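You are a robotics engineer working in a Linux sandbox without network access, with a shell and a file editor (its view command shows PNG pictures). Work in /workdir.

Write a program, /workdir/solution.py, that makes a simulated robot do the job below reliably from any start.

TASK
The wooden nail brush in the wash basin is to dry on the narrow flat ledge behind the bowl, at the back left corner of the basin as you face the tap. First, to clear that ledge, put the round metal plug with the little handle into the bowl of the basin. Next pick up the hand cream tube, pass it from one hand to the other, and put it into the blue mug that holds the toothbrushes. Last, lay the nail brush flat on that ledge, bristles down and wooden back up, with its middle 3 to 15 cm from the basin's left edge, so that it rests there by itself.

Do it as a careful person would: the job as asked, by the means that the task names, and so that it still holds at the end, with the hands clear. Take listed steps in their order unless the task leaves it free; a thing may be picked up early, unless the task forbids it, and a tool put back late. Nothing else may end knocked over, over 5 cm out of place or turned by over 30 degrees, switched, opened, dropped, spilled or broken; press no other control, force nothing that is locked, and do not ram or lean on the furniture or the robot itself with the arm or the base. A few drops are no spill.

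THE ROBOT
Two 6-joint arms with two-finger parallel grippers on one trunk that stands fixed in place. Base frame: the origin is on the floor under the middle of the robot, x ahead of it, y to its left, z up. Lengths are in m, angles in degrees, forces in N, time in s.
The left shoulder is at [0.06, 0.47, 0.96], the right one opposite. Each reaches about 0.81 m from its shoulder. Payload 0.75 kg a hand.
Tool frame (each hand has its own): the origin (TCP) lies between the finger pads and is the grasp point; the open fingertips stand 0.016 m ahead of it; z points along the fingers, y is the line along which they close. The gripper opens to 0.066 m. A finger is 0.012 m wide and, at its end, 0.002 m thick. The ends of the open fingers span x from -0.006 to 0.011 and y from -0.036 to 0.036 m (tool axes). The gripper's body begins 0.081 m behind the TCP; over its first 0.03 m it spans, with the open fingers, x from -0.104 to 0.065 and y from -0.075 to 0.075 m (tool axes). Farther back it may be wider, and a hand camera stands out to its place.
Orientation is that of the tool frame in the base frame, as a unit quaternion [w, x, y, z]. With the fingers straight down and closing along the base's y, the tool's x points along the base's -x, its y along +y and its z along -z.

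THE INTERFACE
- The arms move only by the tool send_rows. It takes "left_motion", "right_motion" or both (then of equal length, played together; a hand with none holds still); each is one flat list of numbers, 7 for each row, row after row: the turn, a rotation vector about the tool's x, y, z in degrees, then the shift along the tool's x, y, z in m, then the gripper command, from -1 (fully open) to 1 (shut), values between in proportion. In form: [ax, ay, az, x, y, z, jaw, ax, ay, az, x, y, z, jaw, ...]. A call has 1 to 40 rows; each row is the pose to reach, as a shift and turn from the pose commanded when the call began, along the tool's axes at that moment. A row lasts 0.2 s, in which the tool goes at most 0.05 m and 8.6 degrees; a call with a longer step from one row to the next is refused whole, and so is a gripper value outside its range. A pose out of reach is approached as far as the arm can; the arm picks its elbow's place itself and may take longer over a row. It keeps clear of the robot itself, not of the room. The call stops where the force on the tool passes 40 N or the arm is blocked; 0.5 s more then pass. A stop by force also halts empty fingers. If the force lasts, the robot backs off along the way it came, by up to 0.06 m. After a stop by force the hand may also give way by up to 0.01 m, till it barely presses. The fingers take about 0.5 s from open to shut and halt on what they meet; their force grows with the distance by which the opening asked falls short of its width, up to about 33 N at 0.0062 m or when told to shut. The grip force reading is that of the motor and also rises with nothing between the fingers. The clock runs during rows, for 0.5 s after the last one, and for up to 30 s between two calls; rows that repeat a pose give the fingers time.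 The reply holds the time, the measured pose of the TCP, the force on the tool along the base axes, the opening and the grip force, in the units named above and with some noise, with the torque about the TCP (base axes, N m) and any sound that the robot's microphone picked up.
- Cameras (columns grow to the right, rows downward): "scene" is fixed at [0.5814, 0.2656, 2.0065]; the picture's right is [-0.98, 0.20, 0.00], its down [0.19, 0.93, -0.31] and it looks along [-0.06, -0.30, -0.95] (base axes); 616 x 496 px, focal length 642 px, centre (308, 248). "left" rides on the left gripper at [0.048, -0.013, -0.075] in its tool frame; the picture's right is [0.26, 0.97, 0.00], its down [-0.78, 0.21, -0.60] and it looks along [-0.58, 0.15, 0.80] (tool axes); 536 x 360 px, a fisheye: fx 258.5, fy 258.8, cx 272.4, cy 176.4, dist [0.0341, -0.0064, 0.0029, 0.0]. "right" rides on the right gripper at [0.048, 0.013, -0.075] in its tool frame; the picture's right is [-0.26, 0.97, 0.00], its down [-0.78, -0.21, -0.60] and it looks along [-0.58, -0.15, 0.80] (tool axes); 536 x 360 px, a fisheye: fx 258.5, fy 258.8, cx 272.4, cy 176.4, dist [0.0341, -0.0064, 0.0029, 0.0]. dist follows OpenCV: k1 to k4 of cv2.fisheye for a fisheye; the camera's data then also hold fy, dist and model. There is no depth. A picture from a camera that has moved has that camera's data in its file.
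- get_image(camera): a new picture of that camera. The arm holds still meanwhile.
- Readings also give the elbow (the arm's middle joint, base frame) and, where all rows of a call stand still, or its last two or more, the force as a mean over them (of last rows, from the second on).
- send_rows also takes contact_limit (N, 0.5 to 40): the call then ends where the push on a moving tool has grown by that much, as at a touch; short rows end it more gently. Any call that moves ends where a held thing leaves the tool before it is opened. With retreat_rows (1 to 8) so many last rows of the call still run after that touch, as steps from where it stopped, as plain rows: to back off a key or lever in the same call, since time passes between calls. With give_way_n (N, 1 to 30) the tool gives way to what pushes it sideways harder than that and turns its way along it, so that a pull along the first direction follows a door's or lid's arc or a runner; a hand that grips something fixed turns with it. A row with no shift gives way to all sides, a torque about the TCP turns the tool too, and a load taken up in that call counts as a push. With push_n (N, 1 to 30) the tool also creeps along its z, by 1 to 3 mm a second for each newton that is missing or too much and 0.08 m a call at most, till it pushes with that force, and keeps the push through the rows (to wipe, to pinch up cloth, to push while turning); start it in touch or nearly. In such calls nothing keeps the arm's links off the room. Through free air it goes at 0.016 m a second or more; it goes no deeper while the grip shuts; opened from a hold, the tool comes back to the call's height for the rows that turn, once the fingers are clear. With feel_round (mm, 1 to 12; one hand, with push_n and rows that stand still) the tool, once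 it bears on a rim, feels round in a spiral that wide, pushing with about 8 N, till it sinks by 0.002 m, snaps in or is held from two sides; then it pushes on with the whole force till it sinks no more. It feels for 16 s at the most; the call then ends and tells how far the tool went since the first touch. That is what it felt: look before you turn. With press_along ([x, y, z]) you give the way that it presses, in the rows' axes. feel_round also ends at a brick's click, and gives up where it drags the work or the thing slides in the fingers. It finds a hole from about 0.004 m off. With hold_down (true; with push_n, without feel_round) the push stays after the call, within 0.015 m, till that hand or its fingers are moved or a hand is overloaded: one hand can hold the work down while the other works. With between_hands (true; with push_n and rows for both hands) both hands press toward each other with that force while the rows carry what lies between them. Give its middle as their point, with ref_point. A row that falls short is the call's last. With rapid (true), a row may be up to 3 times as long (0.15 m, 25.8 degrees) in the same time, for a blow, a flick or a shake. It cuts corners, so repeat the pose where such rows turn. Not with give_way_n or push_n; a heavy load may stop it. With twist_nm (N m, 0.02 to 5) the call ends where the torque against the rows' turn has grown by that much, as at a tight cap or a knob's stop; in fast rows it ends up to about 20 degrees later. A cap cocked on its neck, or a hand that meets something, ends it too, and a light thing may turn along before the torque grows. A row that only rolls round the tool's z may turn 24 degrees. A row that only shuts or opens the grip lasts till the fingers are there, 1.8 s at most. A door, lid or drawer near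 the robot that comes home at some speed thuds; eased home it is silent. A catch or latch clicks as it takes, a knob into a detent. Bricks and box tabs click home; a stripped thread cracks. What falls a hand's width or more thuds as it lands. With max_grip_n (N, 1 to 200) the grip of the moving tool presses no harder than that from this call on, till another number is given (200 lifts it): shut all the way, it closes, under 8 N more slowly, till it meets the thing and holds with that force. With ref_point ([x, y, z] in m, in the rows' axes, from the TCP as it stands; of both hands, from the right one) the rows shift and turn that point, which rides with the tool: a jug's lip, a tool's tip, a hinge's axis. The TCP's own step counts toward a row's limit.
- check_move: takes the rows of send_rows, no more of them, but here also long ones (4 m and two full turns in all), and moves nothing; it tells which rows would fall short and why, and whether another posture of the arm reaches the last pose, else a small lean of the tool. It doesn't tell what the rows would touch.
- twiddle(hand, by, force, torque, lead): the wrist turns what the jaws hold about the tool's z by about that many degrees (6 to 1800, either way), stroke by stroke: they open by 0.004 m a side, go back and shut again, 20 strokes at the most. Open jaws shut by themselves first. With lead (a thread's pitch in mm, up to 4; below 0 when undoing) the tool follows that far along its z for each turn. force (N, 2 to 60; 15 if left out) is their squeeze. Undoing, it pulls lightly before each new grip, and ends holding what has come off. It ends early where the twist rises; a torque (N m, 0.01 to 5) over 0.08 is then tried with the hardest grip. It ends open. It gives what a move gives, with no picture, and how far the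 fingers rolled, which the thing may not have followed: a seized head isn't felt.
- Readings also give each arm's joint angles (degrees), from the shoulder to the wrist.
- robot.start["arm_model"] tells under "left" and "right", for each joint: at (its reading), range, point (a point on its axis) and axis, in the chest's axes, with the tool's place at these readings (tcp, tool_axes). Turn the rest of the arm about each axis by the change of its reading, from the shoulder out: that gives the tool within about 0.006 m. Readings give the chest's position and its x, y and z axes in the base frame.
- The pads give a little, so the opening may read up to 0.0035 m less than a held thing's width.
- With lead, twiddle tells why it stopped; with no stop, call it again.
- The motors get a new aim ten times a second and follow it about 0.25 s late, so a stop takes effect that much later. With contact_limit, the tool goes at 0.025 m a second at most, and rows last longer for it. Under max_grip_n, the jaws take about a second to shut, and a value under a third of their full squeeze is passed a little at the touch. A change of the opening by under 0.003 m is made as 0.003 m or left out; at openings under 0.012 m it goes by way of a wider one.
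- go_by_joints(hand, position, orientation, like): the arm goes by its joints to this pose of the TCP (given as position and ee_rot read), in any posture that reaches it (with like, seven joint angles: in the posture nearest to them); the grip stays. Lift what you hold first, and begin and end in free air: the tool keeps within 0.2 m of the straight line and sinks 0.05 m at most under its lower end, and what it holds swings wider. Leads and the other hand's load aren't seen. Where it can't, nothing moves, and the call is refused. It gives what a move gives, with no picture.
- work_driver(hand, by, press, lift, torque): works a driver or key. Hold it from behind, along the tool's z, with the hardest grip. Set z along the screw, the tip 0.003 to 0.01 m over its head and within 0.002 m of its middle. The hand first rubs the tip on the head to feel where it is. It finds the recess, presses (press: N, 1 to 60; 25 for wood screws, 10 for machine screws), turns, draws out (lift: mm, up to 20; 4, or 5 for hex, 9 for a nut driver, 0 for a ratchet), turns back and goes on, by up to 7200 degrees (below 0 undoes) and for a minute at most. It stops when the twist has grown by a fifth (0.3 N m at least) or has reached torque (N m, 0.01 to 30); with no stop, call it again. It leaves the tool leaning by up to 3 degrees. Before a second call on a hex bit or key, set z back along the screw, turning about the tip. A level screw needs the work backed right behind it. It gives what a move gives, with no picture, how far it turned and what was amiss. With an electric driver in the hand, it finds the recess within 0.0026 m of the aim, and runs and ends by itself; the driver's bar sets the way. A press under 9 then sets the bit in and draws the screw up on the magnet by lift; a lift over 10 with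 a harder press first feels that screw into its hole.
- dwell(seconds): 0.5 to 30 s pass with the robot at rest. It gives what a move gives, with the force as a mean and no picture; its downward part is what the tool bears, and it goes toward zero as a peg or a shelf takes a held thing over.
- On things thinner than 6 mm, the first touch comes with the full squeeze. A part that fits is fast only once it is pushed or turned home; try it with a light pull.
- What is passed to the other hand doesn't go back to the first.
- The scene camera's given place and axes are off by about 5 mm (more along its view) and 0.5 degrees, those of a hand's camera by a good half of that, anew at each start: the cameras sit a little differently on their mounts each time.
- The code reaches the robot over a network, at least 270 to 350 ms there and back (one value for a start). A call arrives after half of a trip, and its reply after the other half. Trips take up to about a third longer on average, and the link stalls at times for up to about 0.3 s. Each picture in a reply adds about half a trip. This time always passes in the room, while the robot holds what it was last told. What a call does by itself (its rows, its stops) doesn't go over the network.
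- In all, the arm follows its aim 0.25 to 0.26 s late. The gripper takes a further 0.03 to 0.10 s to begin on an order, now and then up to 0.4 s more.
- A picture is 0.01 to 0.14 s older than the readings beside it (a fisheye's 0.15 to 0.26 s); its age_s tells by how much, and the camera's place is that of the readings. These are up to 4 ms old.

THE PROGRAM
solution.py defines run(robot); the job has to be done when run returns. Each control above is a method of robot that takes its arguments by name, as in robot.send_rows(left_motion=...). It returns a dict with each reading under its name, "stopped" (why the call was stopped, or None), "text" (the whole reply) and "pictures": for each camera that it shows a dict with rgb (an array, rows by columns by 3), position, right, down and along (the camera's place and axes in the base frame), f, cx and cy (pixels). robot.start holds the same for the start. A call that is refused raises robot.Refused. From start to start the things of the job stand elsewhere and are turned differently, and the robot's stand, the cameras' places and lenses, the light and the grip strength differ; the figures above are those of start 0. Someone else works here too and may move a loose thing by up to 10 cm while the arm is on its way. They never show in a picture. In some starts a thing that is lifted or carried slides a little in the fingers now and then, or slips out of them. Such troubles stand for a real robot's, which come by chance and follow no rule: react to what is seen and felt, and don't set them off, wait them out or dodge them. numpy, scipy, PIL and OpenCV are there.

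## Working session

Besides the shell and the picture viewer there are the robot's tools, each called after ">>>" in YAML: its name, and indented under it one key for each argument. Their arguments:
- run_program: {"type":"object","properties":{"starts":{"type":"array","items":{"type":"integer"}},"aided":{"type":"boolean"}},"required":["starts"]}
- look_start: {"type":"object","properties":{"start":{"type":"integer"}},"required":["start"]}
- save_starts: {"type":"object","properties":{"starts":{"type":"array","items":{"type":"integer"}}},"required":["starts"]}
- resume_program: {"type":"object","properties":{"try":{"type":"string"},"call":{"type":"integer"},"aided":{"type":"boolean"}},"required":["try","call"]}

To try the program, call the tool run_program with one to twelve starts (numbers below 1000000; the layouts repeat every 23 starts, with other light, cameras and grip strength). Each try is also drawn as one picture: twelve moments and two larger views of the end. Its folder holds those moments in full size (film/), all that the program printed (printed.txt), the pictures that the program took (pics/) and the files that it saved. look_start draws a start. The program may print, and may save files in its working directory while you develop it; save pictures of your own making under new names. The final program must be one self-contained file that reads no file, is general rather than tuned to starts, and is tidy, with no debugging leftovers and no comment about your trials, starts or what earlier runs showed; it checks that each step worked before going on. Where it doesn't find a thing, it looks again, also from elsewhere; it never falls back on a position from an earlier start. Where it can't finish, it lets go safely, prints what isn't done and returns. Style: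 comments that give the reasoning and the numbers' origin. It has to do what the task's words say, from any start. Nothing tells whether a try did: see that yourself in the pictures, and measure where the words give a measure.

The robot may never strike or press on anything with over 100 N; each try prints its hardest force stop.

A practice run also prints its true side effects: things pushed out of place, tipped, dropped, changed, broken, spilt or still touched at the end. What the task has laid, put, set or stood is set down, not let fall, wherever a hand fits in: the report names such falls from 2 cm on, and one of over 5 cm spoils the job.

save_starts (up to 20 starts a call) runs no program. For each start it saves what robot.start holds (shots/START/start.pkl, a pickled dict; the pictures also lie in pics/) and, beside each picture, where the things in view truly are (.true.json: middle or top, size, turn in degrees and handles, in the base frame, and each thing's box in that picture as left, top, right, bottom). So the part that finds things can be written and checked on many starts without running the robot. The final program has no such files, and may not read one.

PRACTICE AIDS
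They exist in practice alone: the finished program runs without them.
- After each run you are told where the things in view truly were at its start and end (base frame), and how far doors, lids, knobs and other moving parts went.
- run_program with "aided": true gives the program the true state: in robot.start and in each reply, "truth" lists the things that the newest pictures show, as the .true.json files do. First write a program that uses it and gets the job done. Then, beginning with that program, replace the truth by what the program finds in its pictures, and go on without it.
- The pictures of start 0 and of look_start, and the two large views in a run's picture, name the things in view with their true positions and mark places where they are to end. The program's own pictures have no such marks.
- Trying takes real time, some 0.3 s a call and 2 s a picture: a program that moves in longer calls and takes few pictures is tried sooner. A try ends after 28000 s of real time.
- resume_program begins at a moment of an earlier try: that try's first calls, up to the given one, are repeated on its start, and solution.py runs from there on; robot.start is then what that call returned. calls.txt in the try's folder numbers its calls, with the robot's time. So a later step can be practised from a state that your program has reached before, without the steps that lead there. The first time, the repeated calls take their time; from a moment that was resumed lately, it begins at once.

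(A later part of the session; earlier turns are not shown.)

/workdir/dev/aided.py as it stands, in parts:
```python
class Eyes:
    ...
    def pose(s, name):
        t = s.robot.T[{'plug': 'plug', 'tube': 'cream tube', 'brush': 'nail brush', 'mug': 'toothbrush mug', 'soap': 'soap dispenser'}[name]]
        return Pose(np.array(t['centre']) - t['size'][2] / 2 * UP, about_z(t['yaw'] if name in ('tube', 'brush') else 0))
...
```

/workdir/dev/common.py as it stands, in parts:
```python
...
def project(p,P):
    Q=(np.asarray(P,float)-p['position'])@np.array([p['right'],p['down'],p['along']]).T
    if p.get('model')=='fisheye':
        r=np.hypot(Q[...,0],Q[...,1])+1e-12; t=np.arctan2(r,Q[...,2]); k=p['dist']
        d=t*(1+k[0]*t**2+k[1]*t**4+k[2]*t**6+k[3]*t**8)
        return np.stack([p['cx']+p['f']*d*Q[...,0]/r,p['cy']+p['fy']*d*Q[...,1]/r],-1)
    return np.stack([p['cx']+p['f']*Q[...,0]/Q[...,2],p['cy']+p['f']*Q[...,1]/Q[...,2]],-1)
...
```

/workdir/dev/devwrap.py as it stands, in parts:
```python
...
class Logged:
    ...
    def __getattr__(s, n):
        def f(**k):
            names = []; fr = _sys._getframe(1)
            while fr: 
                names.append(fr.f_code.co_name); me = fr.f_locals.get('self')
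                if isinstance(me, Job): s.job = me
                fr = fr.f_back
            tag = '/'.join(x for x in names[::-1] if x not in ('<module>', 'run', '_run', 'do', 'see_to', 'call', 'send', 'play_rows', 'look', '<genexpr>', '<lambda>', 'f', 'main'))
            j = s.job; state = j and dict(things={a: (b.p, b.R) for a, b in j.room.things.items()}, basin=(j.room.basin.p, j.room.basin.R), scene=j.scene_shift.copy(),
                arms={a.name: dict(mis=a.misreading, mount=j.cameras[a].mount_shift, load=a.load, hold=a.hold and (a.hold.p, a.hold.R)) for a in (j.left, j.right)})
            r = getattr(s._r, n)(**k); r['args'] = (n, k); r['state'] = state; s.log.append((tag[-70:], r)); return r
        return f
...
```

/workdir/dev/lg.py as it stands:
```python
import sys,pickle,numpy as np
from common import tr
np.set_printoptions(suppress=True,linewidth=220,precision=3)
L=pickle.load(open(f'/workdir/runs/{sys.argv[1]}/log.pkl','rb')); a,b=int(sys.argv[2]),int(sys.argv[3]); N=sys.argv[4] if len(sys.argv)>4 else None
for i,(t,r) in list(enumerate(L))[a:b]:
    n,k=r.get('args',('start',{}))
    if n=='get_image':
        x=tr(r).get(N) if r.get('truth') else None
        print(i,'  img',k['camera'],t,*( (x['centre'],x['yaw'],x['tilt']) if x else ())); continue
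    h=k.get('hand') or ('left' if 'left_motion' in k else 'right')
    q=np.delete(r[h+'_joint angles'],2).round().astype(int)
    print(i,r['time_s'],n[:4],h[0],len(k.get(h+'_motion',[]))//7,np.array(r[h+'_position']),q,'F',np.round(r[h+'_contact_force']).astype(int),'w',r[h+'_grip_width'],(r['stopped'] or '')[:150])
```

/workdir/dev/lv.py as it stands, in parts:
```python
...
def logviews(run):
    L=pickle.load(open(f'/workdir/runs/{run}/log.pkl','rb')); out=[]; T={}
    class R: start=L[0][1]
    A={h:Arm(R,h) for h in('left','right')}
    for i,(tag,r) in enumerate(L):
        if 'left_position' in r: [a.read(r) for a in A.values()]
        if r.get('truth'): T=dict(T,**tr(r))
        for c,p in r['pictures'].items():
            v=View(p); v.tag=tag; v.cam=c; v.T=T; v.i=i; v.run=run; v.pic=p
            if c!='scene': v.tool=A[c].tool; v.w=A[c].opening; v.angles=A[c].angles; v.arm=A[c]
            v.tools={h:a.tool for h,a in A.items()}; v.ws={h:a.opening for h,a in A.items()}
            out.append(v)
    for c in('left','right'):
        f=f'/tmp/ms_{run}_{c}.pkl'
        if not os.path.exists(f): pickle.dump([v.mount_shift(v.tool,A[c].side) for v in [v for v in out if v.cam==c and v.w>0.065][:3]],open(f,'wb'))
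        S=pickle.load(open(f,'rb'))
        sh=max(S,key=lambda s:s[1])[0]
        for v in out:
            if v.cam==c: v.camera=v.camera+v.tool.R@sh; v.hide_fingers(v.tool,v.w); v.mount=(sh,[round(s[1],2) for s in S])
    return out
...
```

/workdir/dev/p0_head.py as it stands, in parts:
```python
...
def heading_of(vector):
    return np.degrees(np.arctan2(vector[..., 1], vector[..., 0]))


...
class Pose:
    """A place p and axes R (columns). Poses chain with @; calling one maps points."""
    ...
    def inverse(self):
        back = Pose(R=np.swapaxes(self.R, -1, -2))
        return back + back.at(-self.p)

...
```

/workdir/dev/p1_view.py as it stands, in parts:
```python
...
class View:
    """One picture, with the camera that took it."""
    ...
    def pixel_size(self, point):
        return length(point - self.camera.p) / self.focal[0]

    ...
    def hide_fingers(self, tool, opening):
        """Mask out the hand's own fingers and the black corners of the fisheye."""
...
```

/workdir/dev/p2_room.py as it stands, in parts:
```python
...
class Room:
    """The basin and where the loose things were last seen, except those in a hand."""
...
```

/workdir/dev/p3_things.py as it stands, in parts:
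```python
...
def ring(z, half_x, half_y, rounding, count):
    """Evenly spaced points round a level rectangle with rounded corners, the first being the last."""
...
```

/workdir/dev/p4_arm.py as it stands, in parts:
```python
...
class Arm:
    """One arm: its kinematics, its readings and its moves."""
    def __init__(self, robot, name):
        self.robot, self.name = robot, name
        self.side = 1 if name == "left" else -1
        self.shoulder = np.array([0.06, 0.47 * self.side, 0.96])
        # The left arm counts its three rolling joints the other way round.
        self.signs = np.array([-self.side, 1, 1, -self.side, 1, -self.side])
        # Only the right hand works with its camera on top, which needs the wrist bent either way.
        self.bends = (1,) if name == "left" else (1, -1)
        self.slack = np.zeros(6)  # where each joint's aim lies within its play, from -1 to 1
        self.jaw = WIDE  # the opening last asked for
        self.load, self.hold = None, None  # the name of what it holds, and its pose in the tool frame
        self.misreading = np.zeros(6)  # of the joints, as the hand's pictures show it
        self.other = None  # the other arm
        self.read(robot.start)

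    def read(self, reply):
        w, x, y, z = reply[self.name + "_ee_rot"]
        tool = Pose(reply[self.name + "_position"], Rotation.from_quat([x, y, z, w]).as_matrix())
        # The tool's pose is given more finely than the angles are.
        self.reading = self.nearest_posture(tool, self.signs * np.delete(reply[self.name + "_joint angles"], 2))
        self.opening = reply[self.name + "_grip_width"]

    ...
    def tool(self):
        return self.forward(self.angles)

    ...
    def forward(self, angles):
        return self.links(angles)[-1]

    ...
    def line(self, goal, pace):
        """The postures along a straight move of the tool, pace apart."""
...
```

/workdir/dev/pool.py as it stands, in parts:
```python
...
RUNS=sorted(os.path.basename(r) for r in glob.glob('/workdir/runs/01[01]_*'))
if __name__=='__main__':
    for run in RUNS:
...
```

```bash
cd /workdir/dev; export OMP_NUM_THREADS=1 OPENBLAS_NUM_THREADS=1
cat > rv.py <<'EOF'
"""replay helper: views with the program's own camera corrections and state AFTER each picture"""
import time,glob,pickle,sys,os
from common import grid as sheet
for f in sorted(glob.glob('/workdir/dev/p[0-5]_*.py')): exec(compile(open(f).read(),f,'exec'))
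np.set_printoptions(linewidth=220,suppress=True,precision=3)
class Run:
    def __init__(s,run):
        s.name=run; s.L=pickle.load(open(f'/workdir/runs/{run}/log.pkl','rb'))
    def state(s,i):
        return s.L[min(i,len(s.L)-1)][1]['state']
    def arms(s,i,j=None):
        """arms at call i (readings up to i), with the state recorded before call j (default i+1)"""
        st=s.state(i+1 if j is None else j)
        class R: start=next(r for t,r in s.L[:i+1][::-1] if 'left_position' in r)
        A={h:Arm(R,h) for h in('left','right')}
        for h,a in A.items():
            x=st['arms'][h]; a.misreading=x['mis']; a.load=x['load']; a.hold=x['hold'] and Pose(*x['hold']); a.mount=x['mount']
        A['left'].other,A['right'].other=A['right'],A['left']
        return A
    def things(s,i): return {n:Pose(*x) for n,x in s.state(i)['things'].items()}
    def room(s,i):
        r=Room(Pose(*s.state(i)['basin'])); r.things=s.things(i); return r
    def view(s,i,cam=None):
        pics=s.L[i][1]['pictures']; cam=cam or list(pics)[0]; v=View(pics[cam]); v.cam=cam; v.tag=s.L[i][0].split('_run_code/')[-1]; v.i=i
        if cam=='scene': v.camera+=s.state(i+1)['scene']; return v
        a=s.arms(i)[cam]; ar=a.forward(a.reading); v.camera+=ar.R@a.mount; v.hide_fingers(ar,a.opening); v.camera=a.tool@ar.inverse()@v.camera; v.arm=a
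        return v
    def pics(s,tag='',cam=None): return [i for i,(t,r) in enumerate(s.L) if i and r['pictures'] and tag in t and (cam is None or cam in r['pictures'])]
def dr(img,v,P,col,s=1):
    uv=(v.project(np.array(P,float))+0.5)*s-0.5
    for a,b in zip(uv[:-1],uv[1:]):
        if np.linalg.norm(a-b)<100*s and np.abs(a).max()<1e4: cv2.line(img,tuple((a*16).astype(int)),tuple((b*16).astype(int)),col,1,cv2.LINE_AA,4)
WIRE={'plug':[ring(.0045,.0235,.0235,.0235,24),ring(.0235,.008,.008,.008,12)],
 'tube':[ring(0,.0145,.0145,.0145,16),ring(.021,.0155,.0155,.0155,16),ring(.043,.017,.0145,.0145,16),np.array([[-.022,0,.123],[0,0,.123],[.022,0,.123]])],
 'brush':[ring(.03,.0475,.018,.011,32),ring(.016,.0475,.018,.011,32)],'mug':[ring(.104,.038,.038,.038,28),ring(0,.038,.038,.038,28)],'soap':[ring(.05,.021,.03,.02,20)]}
def canvas(v,s=1): return cv2.resize((255*(v.rgb/255.)**0.8).astype(np.uint8),None,fx=s,fy=s,interpolation=cv2.INTER_CUBIC)
def wire(im,v,name,pose,col,s=1):
    for w in WIRE[name]: dr(im,v,pose(w),col,s)
def crop(im,v,point,half,s,size,text=''):
    c=(v.project(np.array(point,float)[None])[0]+.5)*s; h=half/v.pixel_size(point)*s
    M=np.array([[size/2/h,0,size/2-c[0]*size/2/h],[0,size/2/h,size/2-c[1]*size/2/h]]); o=cv2.warpAffine(im,M,(size,size),flags=cv2.INTER_CUBIC if h<size/2 else cv2.INTER_LINEAR)
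    cv2.putText(o,text,(2,11),0,0.4,(255,255,0)); return o
def annotated(R,i,s=1,j=None):
    v=R.view(i); im=canvas(v,s)
    if j is None:
        j=i+1
        while j<len(R.L)-1 and R.L[j][1]['pictures']: j+=1
    for n,t in R.things(j).items(): wire(im,v,n,t,(0,255,0),s)
    for a in R.arms(i,j).values():
        if a.load: wire(im,v,a.load,a.tool@a.hold,(255,0,255),s)
    cv2.putText(im,f'{R.name}:{i} {v.tag[-45:]}',(3,12),0,0.42,(255,255,0)); return v,im
if __name__=='__main__':
    # rv.py out cols scale run:i,j,k ...
    ims=[]
    for a in sys.argv[4:]:
        run,idx=a.split(':'); R=Run(run)
        for i in idx.split(','):
            im=annotated(R,int(i),2)[1]; f=float(sys.argv[3])/2; ims.append(cv2.resize(im,(int(536*2*f),int(360*2*f)),interpolation=cv2.INTER_AREA))
    sheet(ims,int(sys.argv[2]),sys.argv[1])
EOF
python rv.py /tmp/a.png 3 1 012_start0:49,50,56,58,59,61,62,64,65
cat > /tmp/q.py <<'EOF'
import sys; sys.path.insert(0,'/workdir/dev')
from rv import *
R=Run('012_start0')
for i in range(45,108):
    if R.L[i][1]['pictures']: continue
    a=R.arms(i-1,i)['right']; b=R.arms(i,i)['right']
    if a.load: 
        t=a.tool@a.hold; u=b.tool@b.hold
        print(i,'before',t.p,t.z,round(heading_of(t.x)),'after',u.p,u.z,'hold z',a.hold.z,'mis',a.misreading.round(1),R.things(i)['mug'].p)
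EOF
python /tmp/q.py
```

```text
46 before [ 0.426 -0.061  0.834] [ 0.096 -0.124  0.988] 95 after [ 0.426 -0.061  0.833] [ 0.098 -0.123  0.988] hold z [ 0.927 -0.025 -0.375] mis [-0.5 -0.6  0.9  2.1 -1.4  3.1] [ 0.69  -0.273  0.817]
47 before [ 0.426 -0.061  0.833] [ 0.098 -0.123  0.988] 95 after [ 0.427 -0.06   0.833] [ 0.095 -0.124  0.988] hold z [ 0.927 -0.025 -0.375] mis [-0.5 -0.6  0.9  2.1 -1.4  3.1] [ 0.69  -0.273  0.817]
48 before [ 0.427 -0.06   0.833] [ 0.095 -0.124  0.988] 95 after [ 0.427 -0.06   0.833] [ 0.095 -0.124  0.988] hold z [ 0.927 -0.025 -0.375] mis [-0.5 -0.6  0.9  2.1 -1.4  3.1] [ 0.69  -0.273  0.817]
51 before [ 0.419 -0.071  0.837] [ 0.18  -0.05   0.982] 101 after [ 0.507 -0.082  0.809] [0.241 0.111 0.964] hold z [ 0.944  0.077 -0.322] mis [-0.6 -0.6  1.   2.2 -1.4  3. ] [ 0.69  -0.273  0.817]
52 before [ 0.507 -0.082  0.809] [0.241 0.111 0.964] 51 after [ 0.531 -0.121  0.821] [0.236 0.065 0.97 ] hold z [ 0.944  0.077 -0.322] mis [-0.6 -0.6  1.   2.2 -1.4  3. ] [ 0.69  -0.273  0.817]
53 before [ 0.531 -0.121  0.821] [0.236 0.065 0.97 ] 21 after [ 0.581 -0.217  0.87 ] [ 0.013 -0.003  1.   ] hold z [ 0.944  0.077 -0.322] mis [-0.6 -0.6  1.   2.2 -1.4  3. ] [ 0.69  -0.273  0.817]
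54 before [ 0.581 -0.217  0.87 ] [ 0.013 -0.003  1.   ] -24 after [ 0.582 -0.216  0.87 ] [ 0.013 -0.006  1.   ] hold z [ 0.944  0.077 -0.322] mis [-0.6 -0.6  1.   2.2 -1.4  3. ] [ 0.69  -0.273  0.817]
55 before [ 0.582 -0.216  0.87 ] [ 0.013 -0.006  1.   ] -24 after [ 0.583 -0.216  0.87 ] [ 0.013 -0.006  1.   ] hold z [ 0.944  0.077 -0.322] mis [-0.6 -0.6  1.   2.2 -1.4  3. ] [ 0.69  -0.273  0.817]
57 before [ 0.583 -0.216  0.87 ] [ 0.013 -0.012  1.   ] -24 after [ 0.682 -0.26   0.947] [0.001 0.006 1.   ] hold z [ 0.944  0.077 -0.322] mis [-0.6 -0.6  0.9  2.4 -1.4  3.1] [ 0.692 -0.271  0.807]
60 before [ 0.683 -0.269  0.942] [0.027 0.071 0.997] -24 after [ 0.687 -0.262  0.931] [-0.001  0.006  1.   ] hold z [ 0.946  0.009 -0.325] mis [-0.6 -0.6  1.   2.4 -1.5  3.1] [ 0.692 -0.271  0.807]
63 before [ 0.675 -0.246  0.932] [ 0.071 -0.115  0.991] -24 after [ 0.684 -0.258  0.935] [-0.001 -0.005  1.   ] hold z [ 0.972  0.092 -0.216] mis [-0.6 -0.6  1.   2.5 -1.5  3.1] [ 0.692 -0.271  0.807]
66 before [ 0.697 -0.275  0.937] [-0.094  0.121  0.988] -23 after [ 0.684 -0.26   0.931] [0.004 0.004 1.   ] hold z [ 0.938  0.011 -0.346] mis [-0.6 -0.7  1.1  2.5 -1.6  3.1] [ 0.692 -0.271  0.807]
69 before [ 0.673 -0.245  0.932] [ 0.095 -0.11   0.989] -24 after [ 0.686 -0.257  0.935] [-0.004 -0.011  1.   ] hold z [ 0.972  0.08  -0.222] mis [-0.6 -0.7  1.1  2.5 -1.6  3.1] [ 0.692 -0.271  0.807]
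72 before [ 0.696 -0.271  0.937] [-0.093  0.1    0.991] -24 after [ 0.685 -0.262  0.931] [-0.001  0.009  1.   ] hold z [ 0.939  0.014 -0.343] mis [-0.6 -0.7  1.1  2.5 -1.6  3.1] [ 0.692 -0.271  0.807]
75 before [ 0.671 -0.246  0.931] [ 0.1   -0.112  0.989] -24 after [ 0.685 -0.258  0.935] [ 0.002 -0.007  1.   ] hold z [ 0.975  0.085 -0.207] mis [-0.6 -0.7  1.1  2.5 -1.7  3.1] [ 0.692 -0.271  0.807]
76 before [ 0.685 -0.258  0.935] [ 0.002 -0.007  1.   ] -24 after [ 0.684 -0.26   0.932] [-0.002  0.005  1.   ] hold z [ 0.975  0.085 -0.207] mis [-0.6 -0.7  1.1  2.5 -1.7  3.1] [ 0.692 -0.271  0.807]
77 before [ 0.684 -0.26   0.932] [-0.002  0.005  1.   ] -24 after [ 0.684 -0.261  0.929] [0.005 0.01  1.   ] hold z [ 0.975  0.085 -0.207] mis [-0.6 -0.7  1.1  2.5 -1.7  3.1] [ 0.692 -0.271  0.807]
78 before [ 0.684 -0.261  0.929] [0.005 0.01  1.   ] -24 after [ 0.682 -0.261  0.95 ] [0.004 0.008 1.   ] hold z [ 0.975  0.085 -0.207] mis [-0.6 -0.7  1.1  2.5 -1.7  3.1] [ 0.692 -0.271  0.807]
81 before [ 0.718 -0.277  0.952] [-0.241  0.119  0.963] -24 after [ 0.585 -0.226  0.872] [-0.01  -0.003  1.   ] hold z [ 0.884  0.073 -0.462] mis [-0.6 -0.7  1.1  2.5 -1.6  3.1] [ 0.691 -0.274  0.81 ]
82 before [ 0.585 -0.226  0.872] [-0.01  -0.003  1.   ] -21 after [ 0.584 -0.226  0.868] [-0.003 -0.001  1.   ] hold z [ 0.884  0.073 -0.462] mis [-0.6 -0.7  1.1  2.5 -1.6  3.1] [ 0.691 -0.274  0.81 ]
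84 before [ 0.584 -0.226  0.868] [-0.003 -0.002  1.   ] -21 after [ 0.678 -0.258  0.957] [-0.002 -0.007  1.   ] hold z [ 0.884  0.073 -0.462] mis [-0.6 -0.7  1.1  2.6 -1.6  3.1] [ 0.684 -0.27   0.814]
87 before [ 0.649 -0.258  0.967] [0.193 0.014 0.981] -20 after [ 0.677 -0.259  0.939] [ 0.    -0.001  1.   ] hold z [ 0.955 -0.009 -0.297] mis [-0.6 -0.7  1.1  2.5 -1.6  3.2] [ 0.684 -0.27   0.814]
90 before [ 0.682 -0.266  0.941] [-0.056  0.051  0.997] -20 after [ 0.677 -0.262  0.937] [-0.001  0.008  1.   ] hold z [ 0.931 -0.037 -0.364] mis [-0.6 -0.7  1.1  2.5 -1.7  3.2] [ 0.684 -0.27   0.814]
93 before [ 0.668 -0.248  0.937] [ 0.08  -0.099  0.992] -21 after [ 0.676 -0.258  0.94 ] [ 0.003 -0.006  1.   ] hold z [ 0.966  0.033 -0.256] mis [-0.6 -0.7  1.1  2.6 -1.7  3.2] [ 0.684 -0.27   0.814]
96 before [ 0.668 -0.247  0.942] [ 0.029 -0.087  0.996] -21 after [ 0.678 -0.26   0.938] [-0.003  0.002  1.   ] hold z [ 0.974  0.098 -0.203] mis [-0.6 -0.7  1.2  2.6 -1.7  3.2] [ 0.684 -0.27   0.814]
99 before [ 0.666 -0.252  0.941] [ 0.079 -0.06   0.995] -21 after [ 0.677 -0.259  0.938] [-0.001 -0.003  1.   ] hold z [ 0.987  0.125 -0.104] mis [-0.6 -0.7  1.2  2.6 -1.7  3.2] [ 0.684 -0.27   0.814]
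102 before [ 0.689 -0.267  0.941] [-0.11   0.062  0.992] -19 after [ 0.678 -0.26   0.936] [-0.002  0.005  1.   ] hold z [ 0.968  0.104 -0.228] mis [-0.6 -0.7  1.2  2.6 -1.7  3.2] [ 0.684 -0.27   0.814]
103 before [ 0.678 -0.26   0.936] [-0.002  0.005  1.   ] -18 after [ 0.679 -0.259  0.941] [-0.005 -0.003  1.   ] hold z [ 0.968  0.104 -0.228] mis [-0.6 -0.7  1.2  2.6 -1.7  3.2] [ 0.684 -0.27   0.814]
104 before [ 0.679 -0.259  0.941] [-0.005 -0.003  1.   ] -18 after [ 0.676 -0.261  0.957] [0.008 0.008 1.   ] hold z [ 0.968  0.104 -0.228] mis [-0.6 -0.7  1.2  2.6 -1.7  3.2] [ 0.684 -0.27   0.814]
107 before [ 0.653 -0.254  0.953] [ 0.209 -0.051  0.977] -20 after [ 0.578 -0.234  0.87 ] [-0.005 -0.003  1.   ] hold z [ 0.996  0.089 -0.021] mis [-0.6 -0.7  1.2  2.6 -1.7  3.2] [ 0.691 -0.274  0.811]
```

View /tmp/a.png

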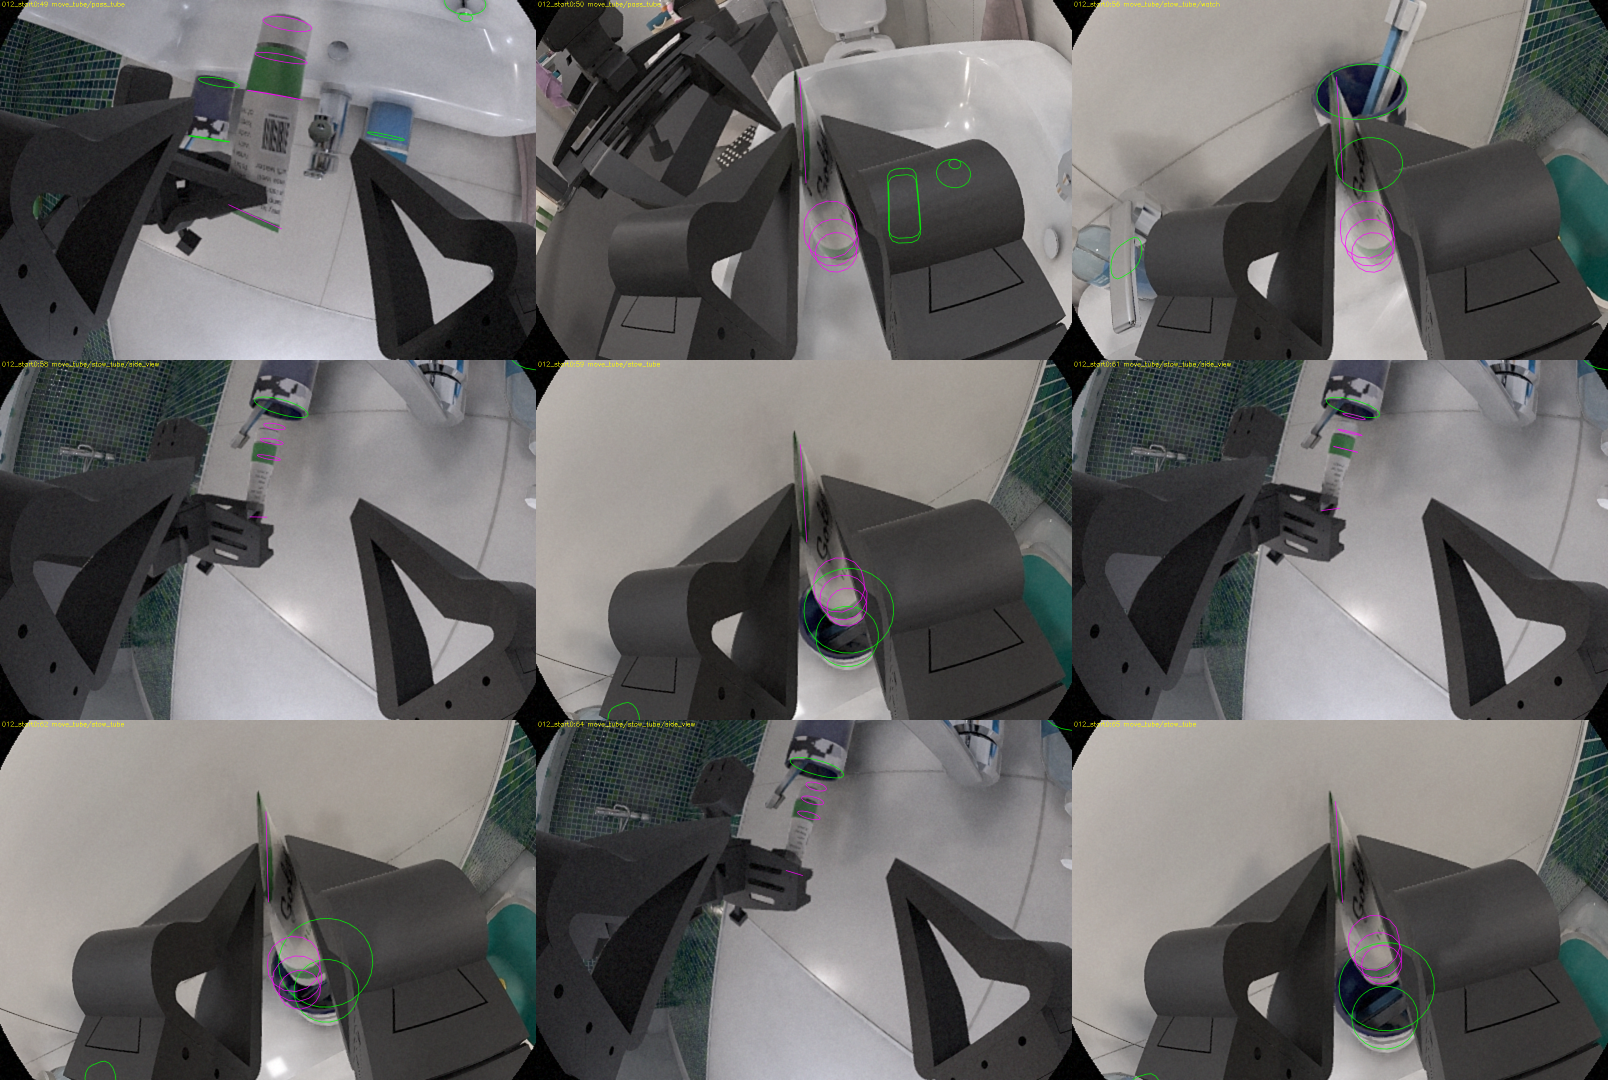

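```bash
cd /workdir/dev; export OMP_NUM_THREADS=1 OPENBLAS_NUM_THREADS=1
sed -i "s/tag\[-70:\]/tag.split('_run_code\/')[-1]/" devwrap.py
python lg.py 012_start7 30 75 | cut -c1-200
cat > /tmp/q.py <<'EOF'
import sys; sys.path.insert(0,'/workdir/dev')
from rv import *
ims=[]
for run,idx in(('012_start0',(50,56,59,62)),):
    R=Run(run)
    for i in idx:
        v=R.view(i); ims.append(canvas(v,4)[200:1300,950:1450][::1]); ims[-1]=cv2.resize(ims[-1],(400,880),interpolation=cv2.INTER_AREA)
sheet(ims,4,'/tmp/a.png')
EOF
python /tmp/q.py
```

```text
30   img left dule_as_main/_run_code/move_tube/take_tube/pick_up/take/close_in/watch
31 78.9 send l 4 [0.692 0.127 0.85 ] [ 35  59  53 -64  28  77] F [-12   8   5] w 0.0285 
32 80.7 send l 5 [0.692 0.129 0.875] [ 35  56  53 -60  30  74] F [ 15 -11  -9] w 0.0285 
33   img left _run_module_as_main/_run_code/move_tube/take_tube/pick_up/check_hold
34 91.7 send l 40 [0.496 0.04  0.811] [44 45 75  3 32 -3] F [-13  13   4] w 0.0285 
35 97.8 send l 26 [ 0.424 -0.087  0.867] [ 48  47  73  79  32 -96] F [-13  15   6] w 0.0285 
36   img left _run_module_as_main/_run_code/move_tube/pass_tube/check_hold
37 104.6 send r 25 [ 0.476 -0.188  0.948] [12 44 76 74 97 57] F [-20  -4   3] w 0.066 
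38   img right dule_as_main/_run_code/move_tube/pass_tube/take/close_in/watch_offered
39 107.6 send r 7 [ 0.447 -0.135  0.946] [19 40 81 76 88 56] F [14  3 -6] w 0.044 
40   img right dule_as_main/_run_code/move_tube/pass_tube/take/close_in/watch_offered
41 109.8 send r 3 [ 0.436 -0.115  0.938] [22 40 82 75 85 56] F [6 1 5] w 0.044 
42   img right dule_as_main/_run_code/move_tube/pass_tube/take/close_in/watch_offered
43 112.8 send r 7 [ 0.427 -0.091  0.933] [24 41 81 76 83 56] F [-17  -9   4] w 0.044 
44   img right dule_as_main/_run_code/move_tube/pass_tube/take/close_in/watch_offered
45 114.7 send r 1 [ 0.426 -0.093  0.928] [24 41 82 77 83 55] F [7 3 4] w 0.044 
46   img right dule_as_main/_run_code/move_tube/pass_tube/take/close_in/watch_offered
47 117.4 send r 4 [ 0.426 -0.094  0.927] [24 41 82 77 83 55] F [2 1 4] w 0.0132 
48 120.0 send l 4 [ 0.424 -0.089  0.866] [ 48  48  72  79  32 -95] F [-5  5  1] w 0.0655 
49 122.5 send l 7 [ 0.418 -0.02   0.911] [  43   34   89   82   35 -102] F [ 14 -15  -6] w 0.0655 
50 124.1 send r 4 [ 0.426 -0.094  0.926] [24 42 82 77 83 55] F [ 0 -1  3] w 0.0131 
51   img left _run_module_as_main/_run_code/move_tube/pass_tube
52   img right _run_module_as_main/_run_code/move_tube/pass_tube
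53 131.6 send r 24 [ 0.491 -0.064  0.9  ] [38 29 98 86 16 79] F [ 4  1 -6] w 0.0131 
54 133.2 go_b r 0 [ 0.53  -0.096  0.908] [ 42  28  97  89 -12  91] F [ 5  2 -6] w 0.0131 
55 138.4 send r 22 [ 0.58  -0.203  0.965] [ 45  37  82  95 -66 111] F [-15 -13   1] w 0.0131 
56 143.6 send l 21 [ 0.577 -0.021  1.017] [ 35  47  47  55  41 -63] F [-26  16  -3] w 0.0655 
57   img right _run_module_as_main/_run_code/move_tube/stow_tube/watch
58 147.8 send r 12 [ 0.69  -0.265  1.051] [ 32  41  58 102 -56  87] F [-23 -13  -3] w 0.0131 
59   img left _run_module_as_main/_run_code/move_tube/stow_tube/side_view
60   img right _run_module_as_main/_run_code/move_tube/stow_tube
61 151.3 send r 3 [ 0.693 -0.267  1.029] [ 32  44  55 105 -58  86] F [-23 -15  -2] w 0.0131 
62   img left _run_module_as_main/_run_code/move_tube/stow_tube/side_view
63   img right _run_module_as_main/_run_code/move_tube/stow_tube
64 154.6 send r 2 [ 0.691 -0.267  1.029] [ 32  43  55 107 -58  85] F [ 8  6 -7] w 0.0131 
65   img left _run_module_as_main/_run_code/move_tube/stow_tube/side_view
66   img right _run_module_as_main/_run_code/move_tube/stow_tube
67 161.4 send r 20 [ 0.694 -0.27   0.923] [ 32  51  63  96 -54 102] F [4 5 8] w 0.0131 
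68 162.7 send r 2 [ 0.694 -0.269  0.922] [ 32  51  62  98 -55 102] F [-20 -12  10] w 0.0131 
69 163.9 send r 2 [ 0.694 -0.269  0.922] [ 32  51  62  96 -54 102] F [11  7 14] w 0.0131 
70 165.7 send r 4 [ 0.693 -0.265  0.922] [ 32  51  63  96 -54 103] F [11  7 14] w 0.0286 
71 169.4 send r 14 [ 0.617 -0.226  0.949] [ 40  41  75 100 -62 106] F [18 14 -5] w 0.0291 
72   img left _run_module_as_main/_run_code/tube_is_in_mug
73 174.7 send r 18 [ 0.631 -0.235  1.023] [ 26  21  93  88 -13  92] F [17  8 -5] w 0.0291 
74 176.3 go_b r 0 [ 0.571 -0.245  1.044] [ 18   9 104  78  16  87] F [16  6 -3] w 0.0291 
```

View /tmp/a.png

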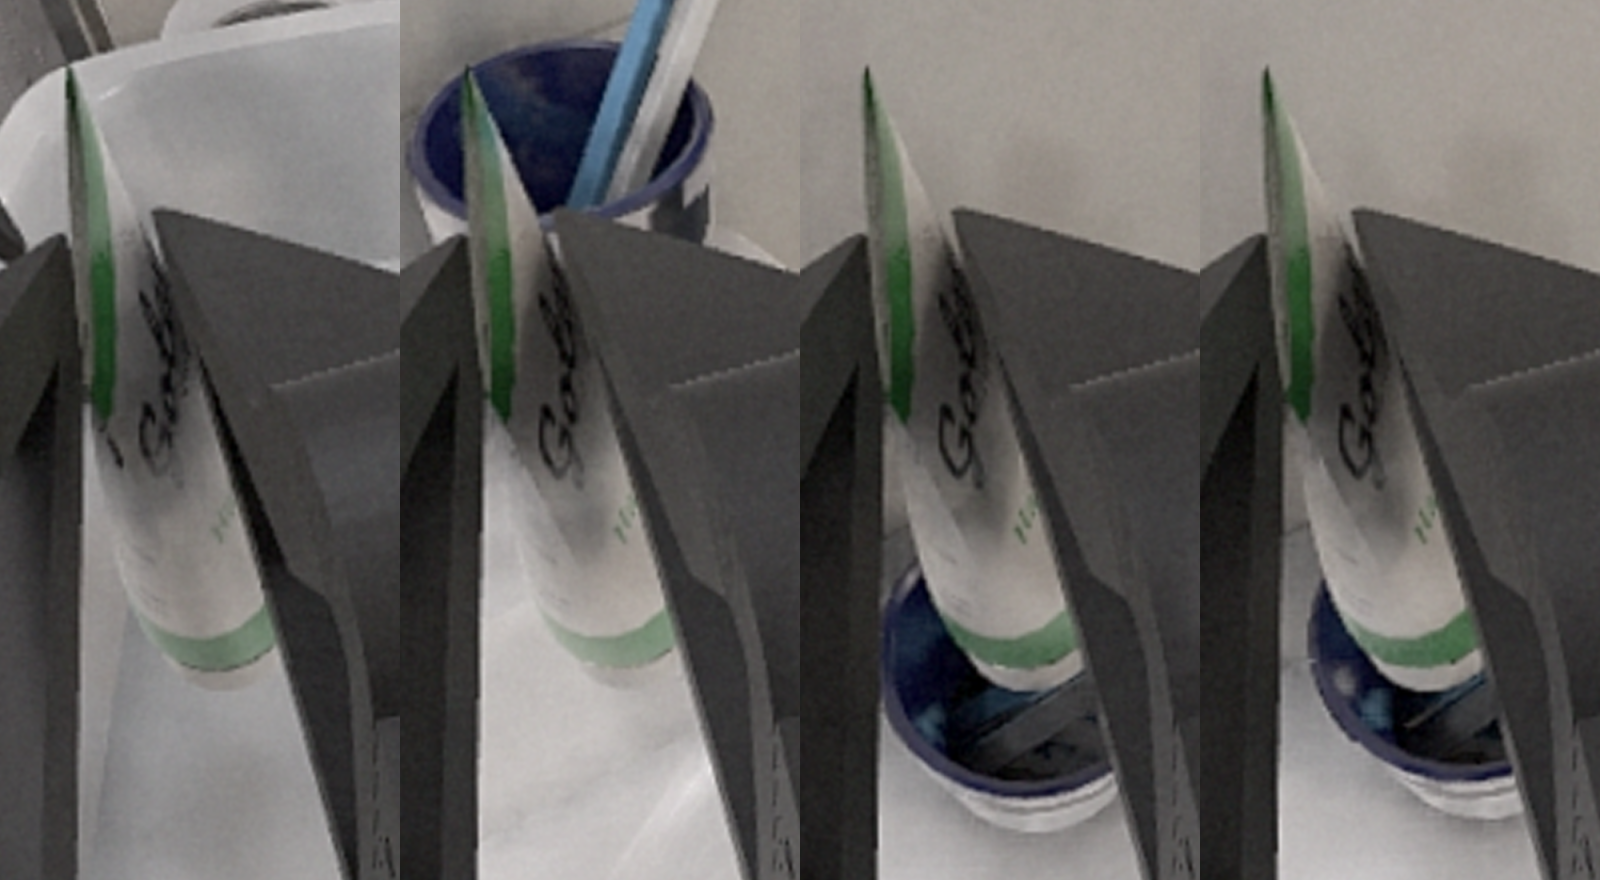

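```bash
cd /workdir/dev; export OMP_NUM_THREADS=1 OPENBLAS_NUM_THREADS=1
python rv.py /tmp/a.png 3 1 012_start7:51,57,59,60,62,63,65,66,72; ls /workdir/runs/012_start7/film; 
cat > /tmp/q.py <<'EOF'
import sys; sys.path.insert(0,'/workdir/dev')
from rv import *
R=Run('012_start7')
for i in range(47,72):
    if R.L[i][1]['pictures']: continue
    a=R.arms(i-1,i)['right']; b=R.arms(i,i)['right']
    if a.load: 
        t=a.tool@a.hold; u=b.tool@b.hold
        print(i,'before',t.p,t.z,round(heading_of(t.x)),'after',u.p,u.z,'hold z',a.hold.z,'mis',a.misreading.round(1),R.things(i)['mug'].p)
EOF
python /tmp/q.py
```

```text
00_0s.png
01_19s.png
02_44s.png
03_58s.png
04_73s.png
05_98s.png
06_110s.png
07_132s.png
08_151s.png
09_175s.png
10_211s.png
11_227s.png
48 before [ 0.422 -0.09   0.827] [ 0.063 -0.024  0.998] -66 after [ 0.421 -0.09   0.827] [ 0.065 -0.025  0.998] hold z [ 0.951 -0.001 -0.31 ] mis [-0.  -0.5  0.8  0.5 -1.2  4.5] [ 0.684 -0.269  0.808]
49 before [ 0.421 -0.09   0.827] [ 0.065 -0.025  0.998] -66 after [ 0.421 -0.09   0.826] [ 0.065 -0.025  0.998] hold z [ 0.951 -0.001 -0.31 ] mis [-0.  -0.5  0.8  0.5 -1.2  4.5] [ 0.684 -0.269  0.808]
50 before [ 0.421 -0.09   0.826] [ 0.065 -0.025  0.998] -66 after [ 0.421 -0.091  0.826] [ 0.066 -0.023  0.998] hold z [ 0.951 -0.001 -0.31 ] mis [-0.  -0.5  0.8  0.5 -1.2  4.5] [ 0.684 -0.269  0.808]
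53 before [ 0.42  -0.094  0.821] [0.049 0.029 0.998] -67 after [ 0.471 -0.096  0.801] [0.209 0.297 0.932] hold z [ 0.966  0.005 -0.257] mis [-0.  -0.5  0.9  0.6 -1.3  4.4] [ 0.684 -0.269  0.808]
54 before [ 0.471 -0.096  0.801] [0.209 0.297 0.932] -124 after [ 0.504 -0.122  0.808] [0.269 0.212 0.94 ] hold z [ 0.966  0.005 -0.257] mis [-0.  -0.5  0.9  0.6 -1.3  4.4] [ 0.684 -0.269  0.808]
55 before [ 0.504 -0.122  0.808] [0.269 0.212 0.94 ] -153 after [ 0.579 -0.21   0.86 ] [ 0.008 -0.004  1.   ] hold z [ 0.966  0.005 -0.257] mis [-0.  -0.5  0.9  0.6 -1.3  4.4] [ 0.684 -0.269  0.808]
56 before [ 0.579 -0.21   0.86 ] [ 0.008 -0.004  1.   ] 153 after [ 0.58  -0.209  0.861] [ 0.009 -0.005  1.   ] hold z [ 0.966  0.005 -0.257] mis [-0.  -0.5  0.9  0.6 -1.3  4.4] [ 0.684 -0.269  0.808]
58 before [ 0.579 -0.21   0.862] [0.009 0.002 1.   ] 153 after [ 0.688 -0.271  0.945] [0.005 0.007 1.   ] hold z [ 0.966  0.005 -0.257] mis [ 0.  -0.6  1.   0.4 -1.4  4.2] [ 0.698 -0.282  0.803]
61 before [ 0.693 -0.273  0.95 ] [-0.043  0.048  0.998] 155 after [ 0.692 -0.27   0.927] [0.001 0.005 1.   ] hold z [ 0.953  0.008 -0.304] mis [ 0.3 -0.6  1.  -0.5 -1.4  3.5] [ 0.698 -0.282  0.803]
64 before [ 0.695 -0.27   0.928] [-0.027  0.001  1.   ] 153 after [ 0.691 -0.269  0.928] [-0.005 -0.009  1.   ] hold z [ 0.945  0.025 -0.325] mis [ 0.3 -0.6  1.  -0.5 -1.4  3.5] [ 0.698 -0.282  0.803]
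67 before [ 0.689 -0.27   0.928] [ 0.004 -0.002  1.   ] 153 after [ 0.694 -0.274  0.824] [-0.014  0.008  1.   ] hold z [ 0.947  0.015 -0.32 ] mis [ 0.3 -0.6  1.  -0.5 -1.4  3.5] [ 0.698 -0.282  0.803]
68 before [ 0.694 -0.274  0.824] [-0.014  0.008  1.   ] 153 after [ 0.694 -0.273  0.823] [-0.006  0.002  1.   ] hold z [ 0.947  0.015 -0.32 ] mis [ 0.3 -0.6  1.  -0.5 -1.4  3.5] [ 0.698 -0.282  0.803]
69 before [ 0.694 -0.273  0.823] [-0.006  0.002  1.   ] 153 after [ 0.694 -0.273  0.824] [-0.014  0.015  1.   ] hold z [ 0.947  0.015 -0.32 ] mis [ 0.3 -0.6  1.  -0.5 -1.4  3.5] [ 0.698 -0.282  0.803]
```

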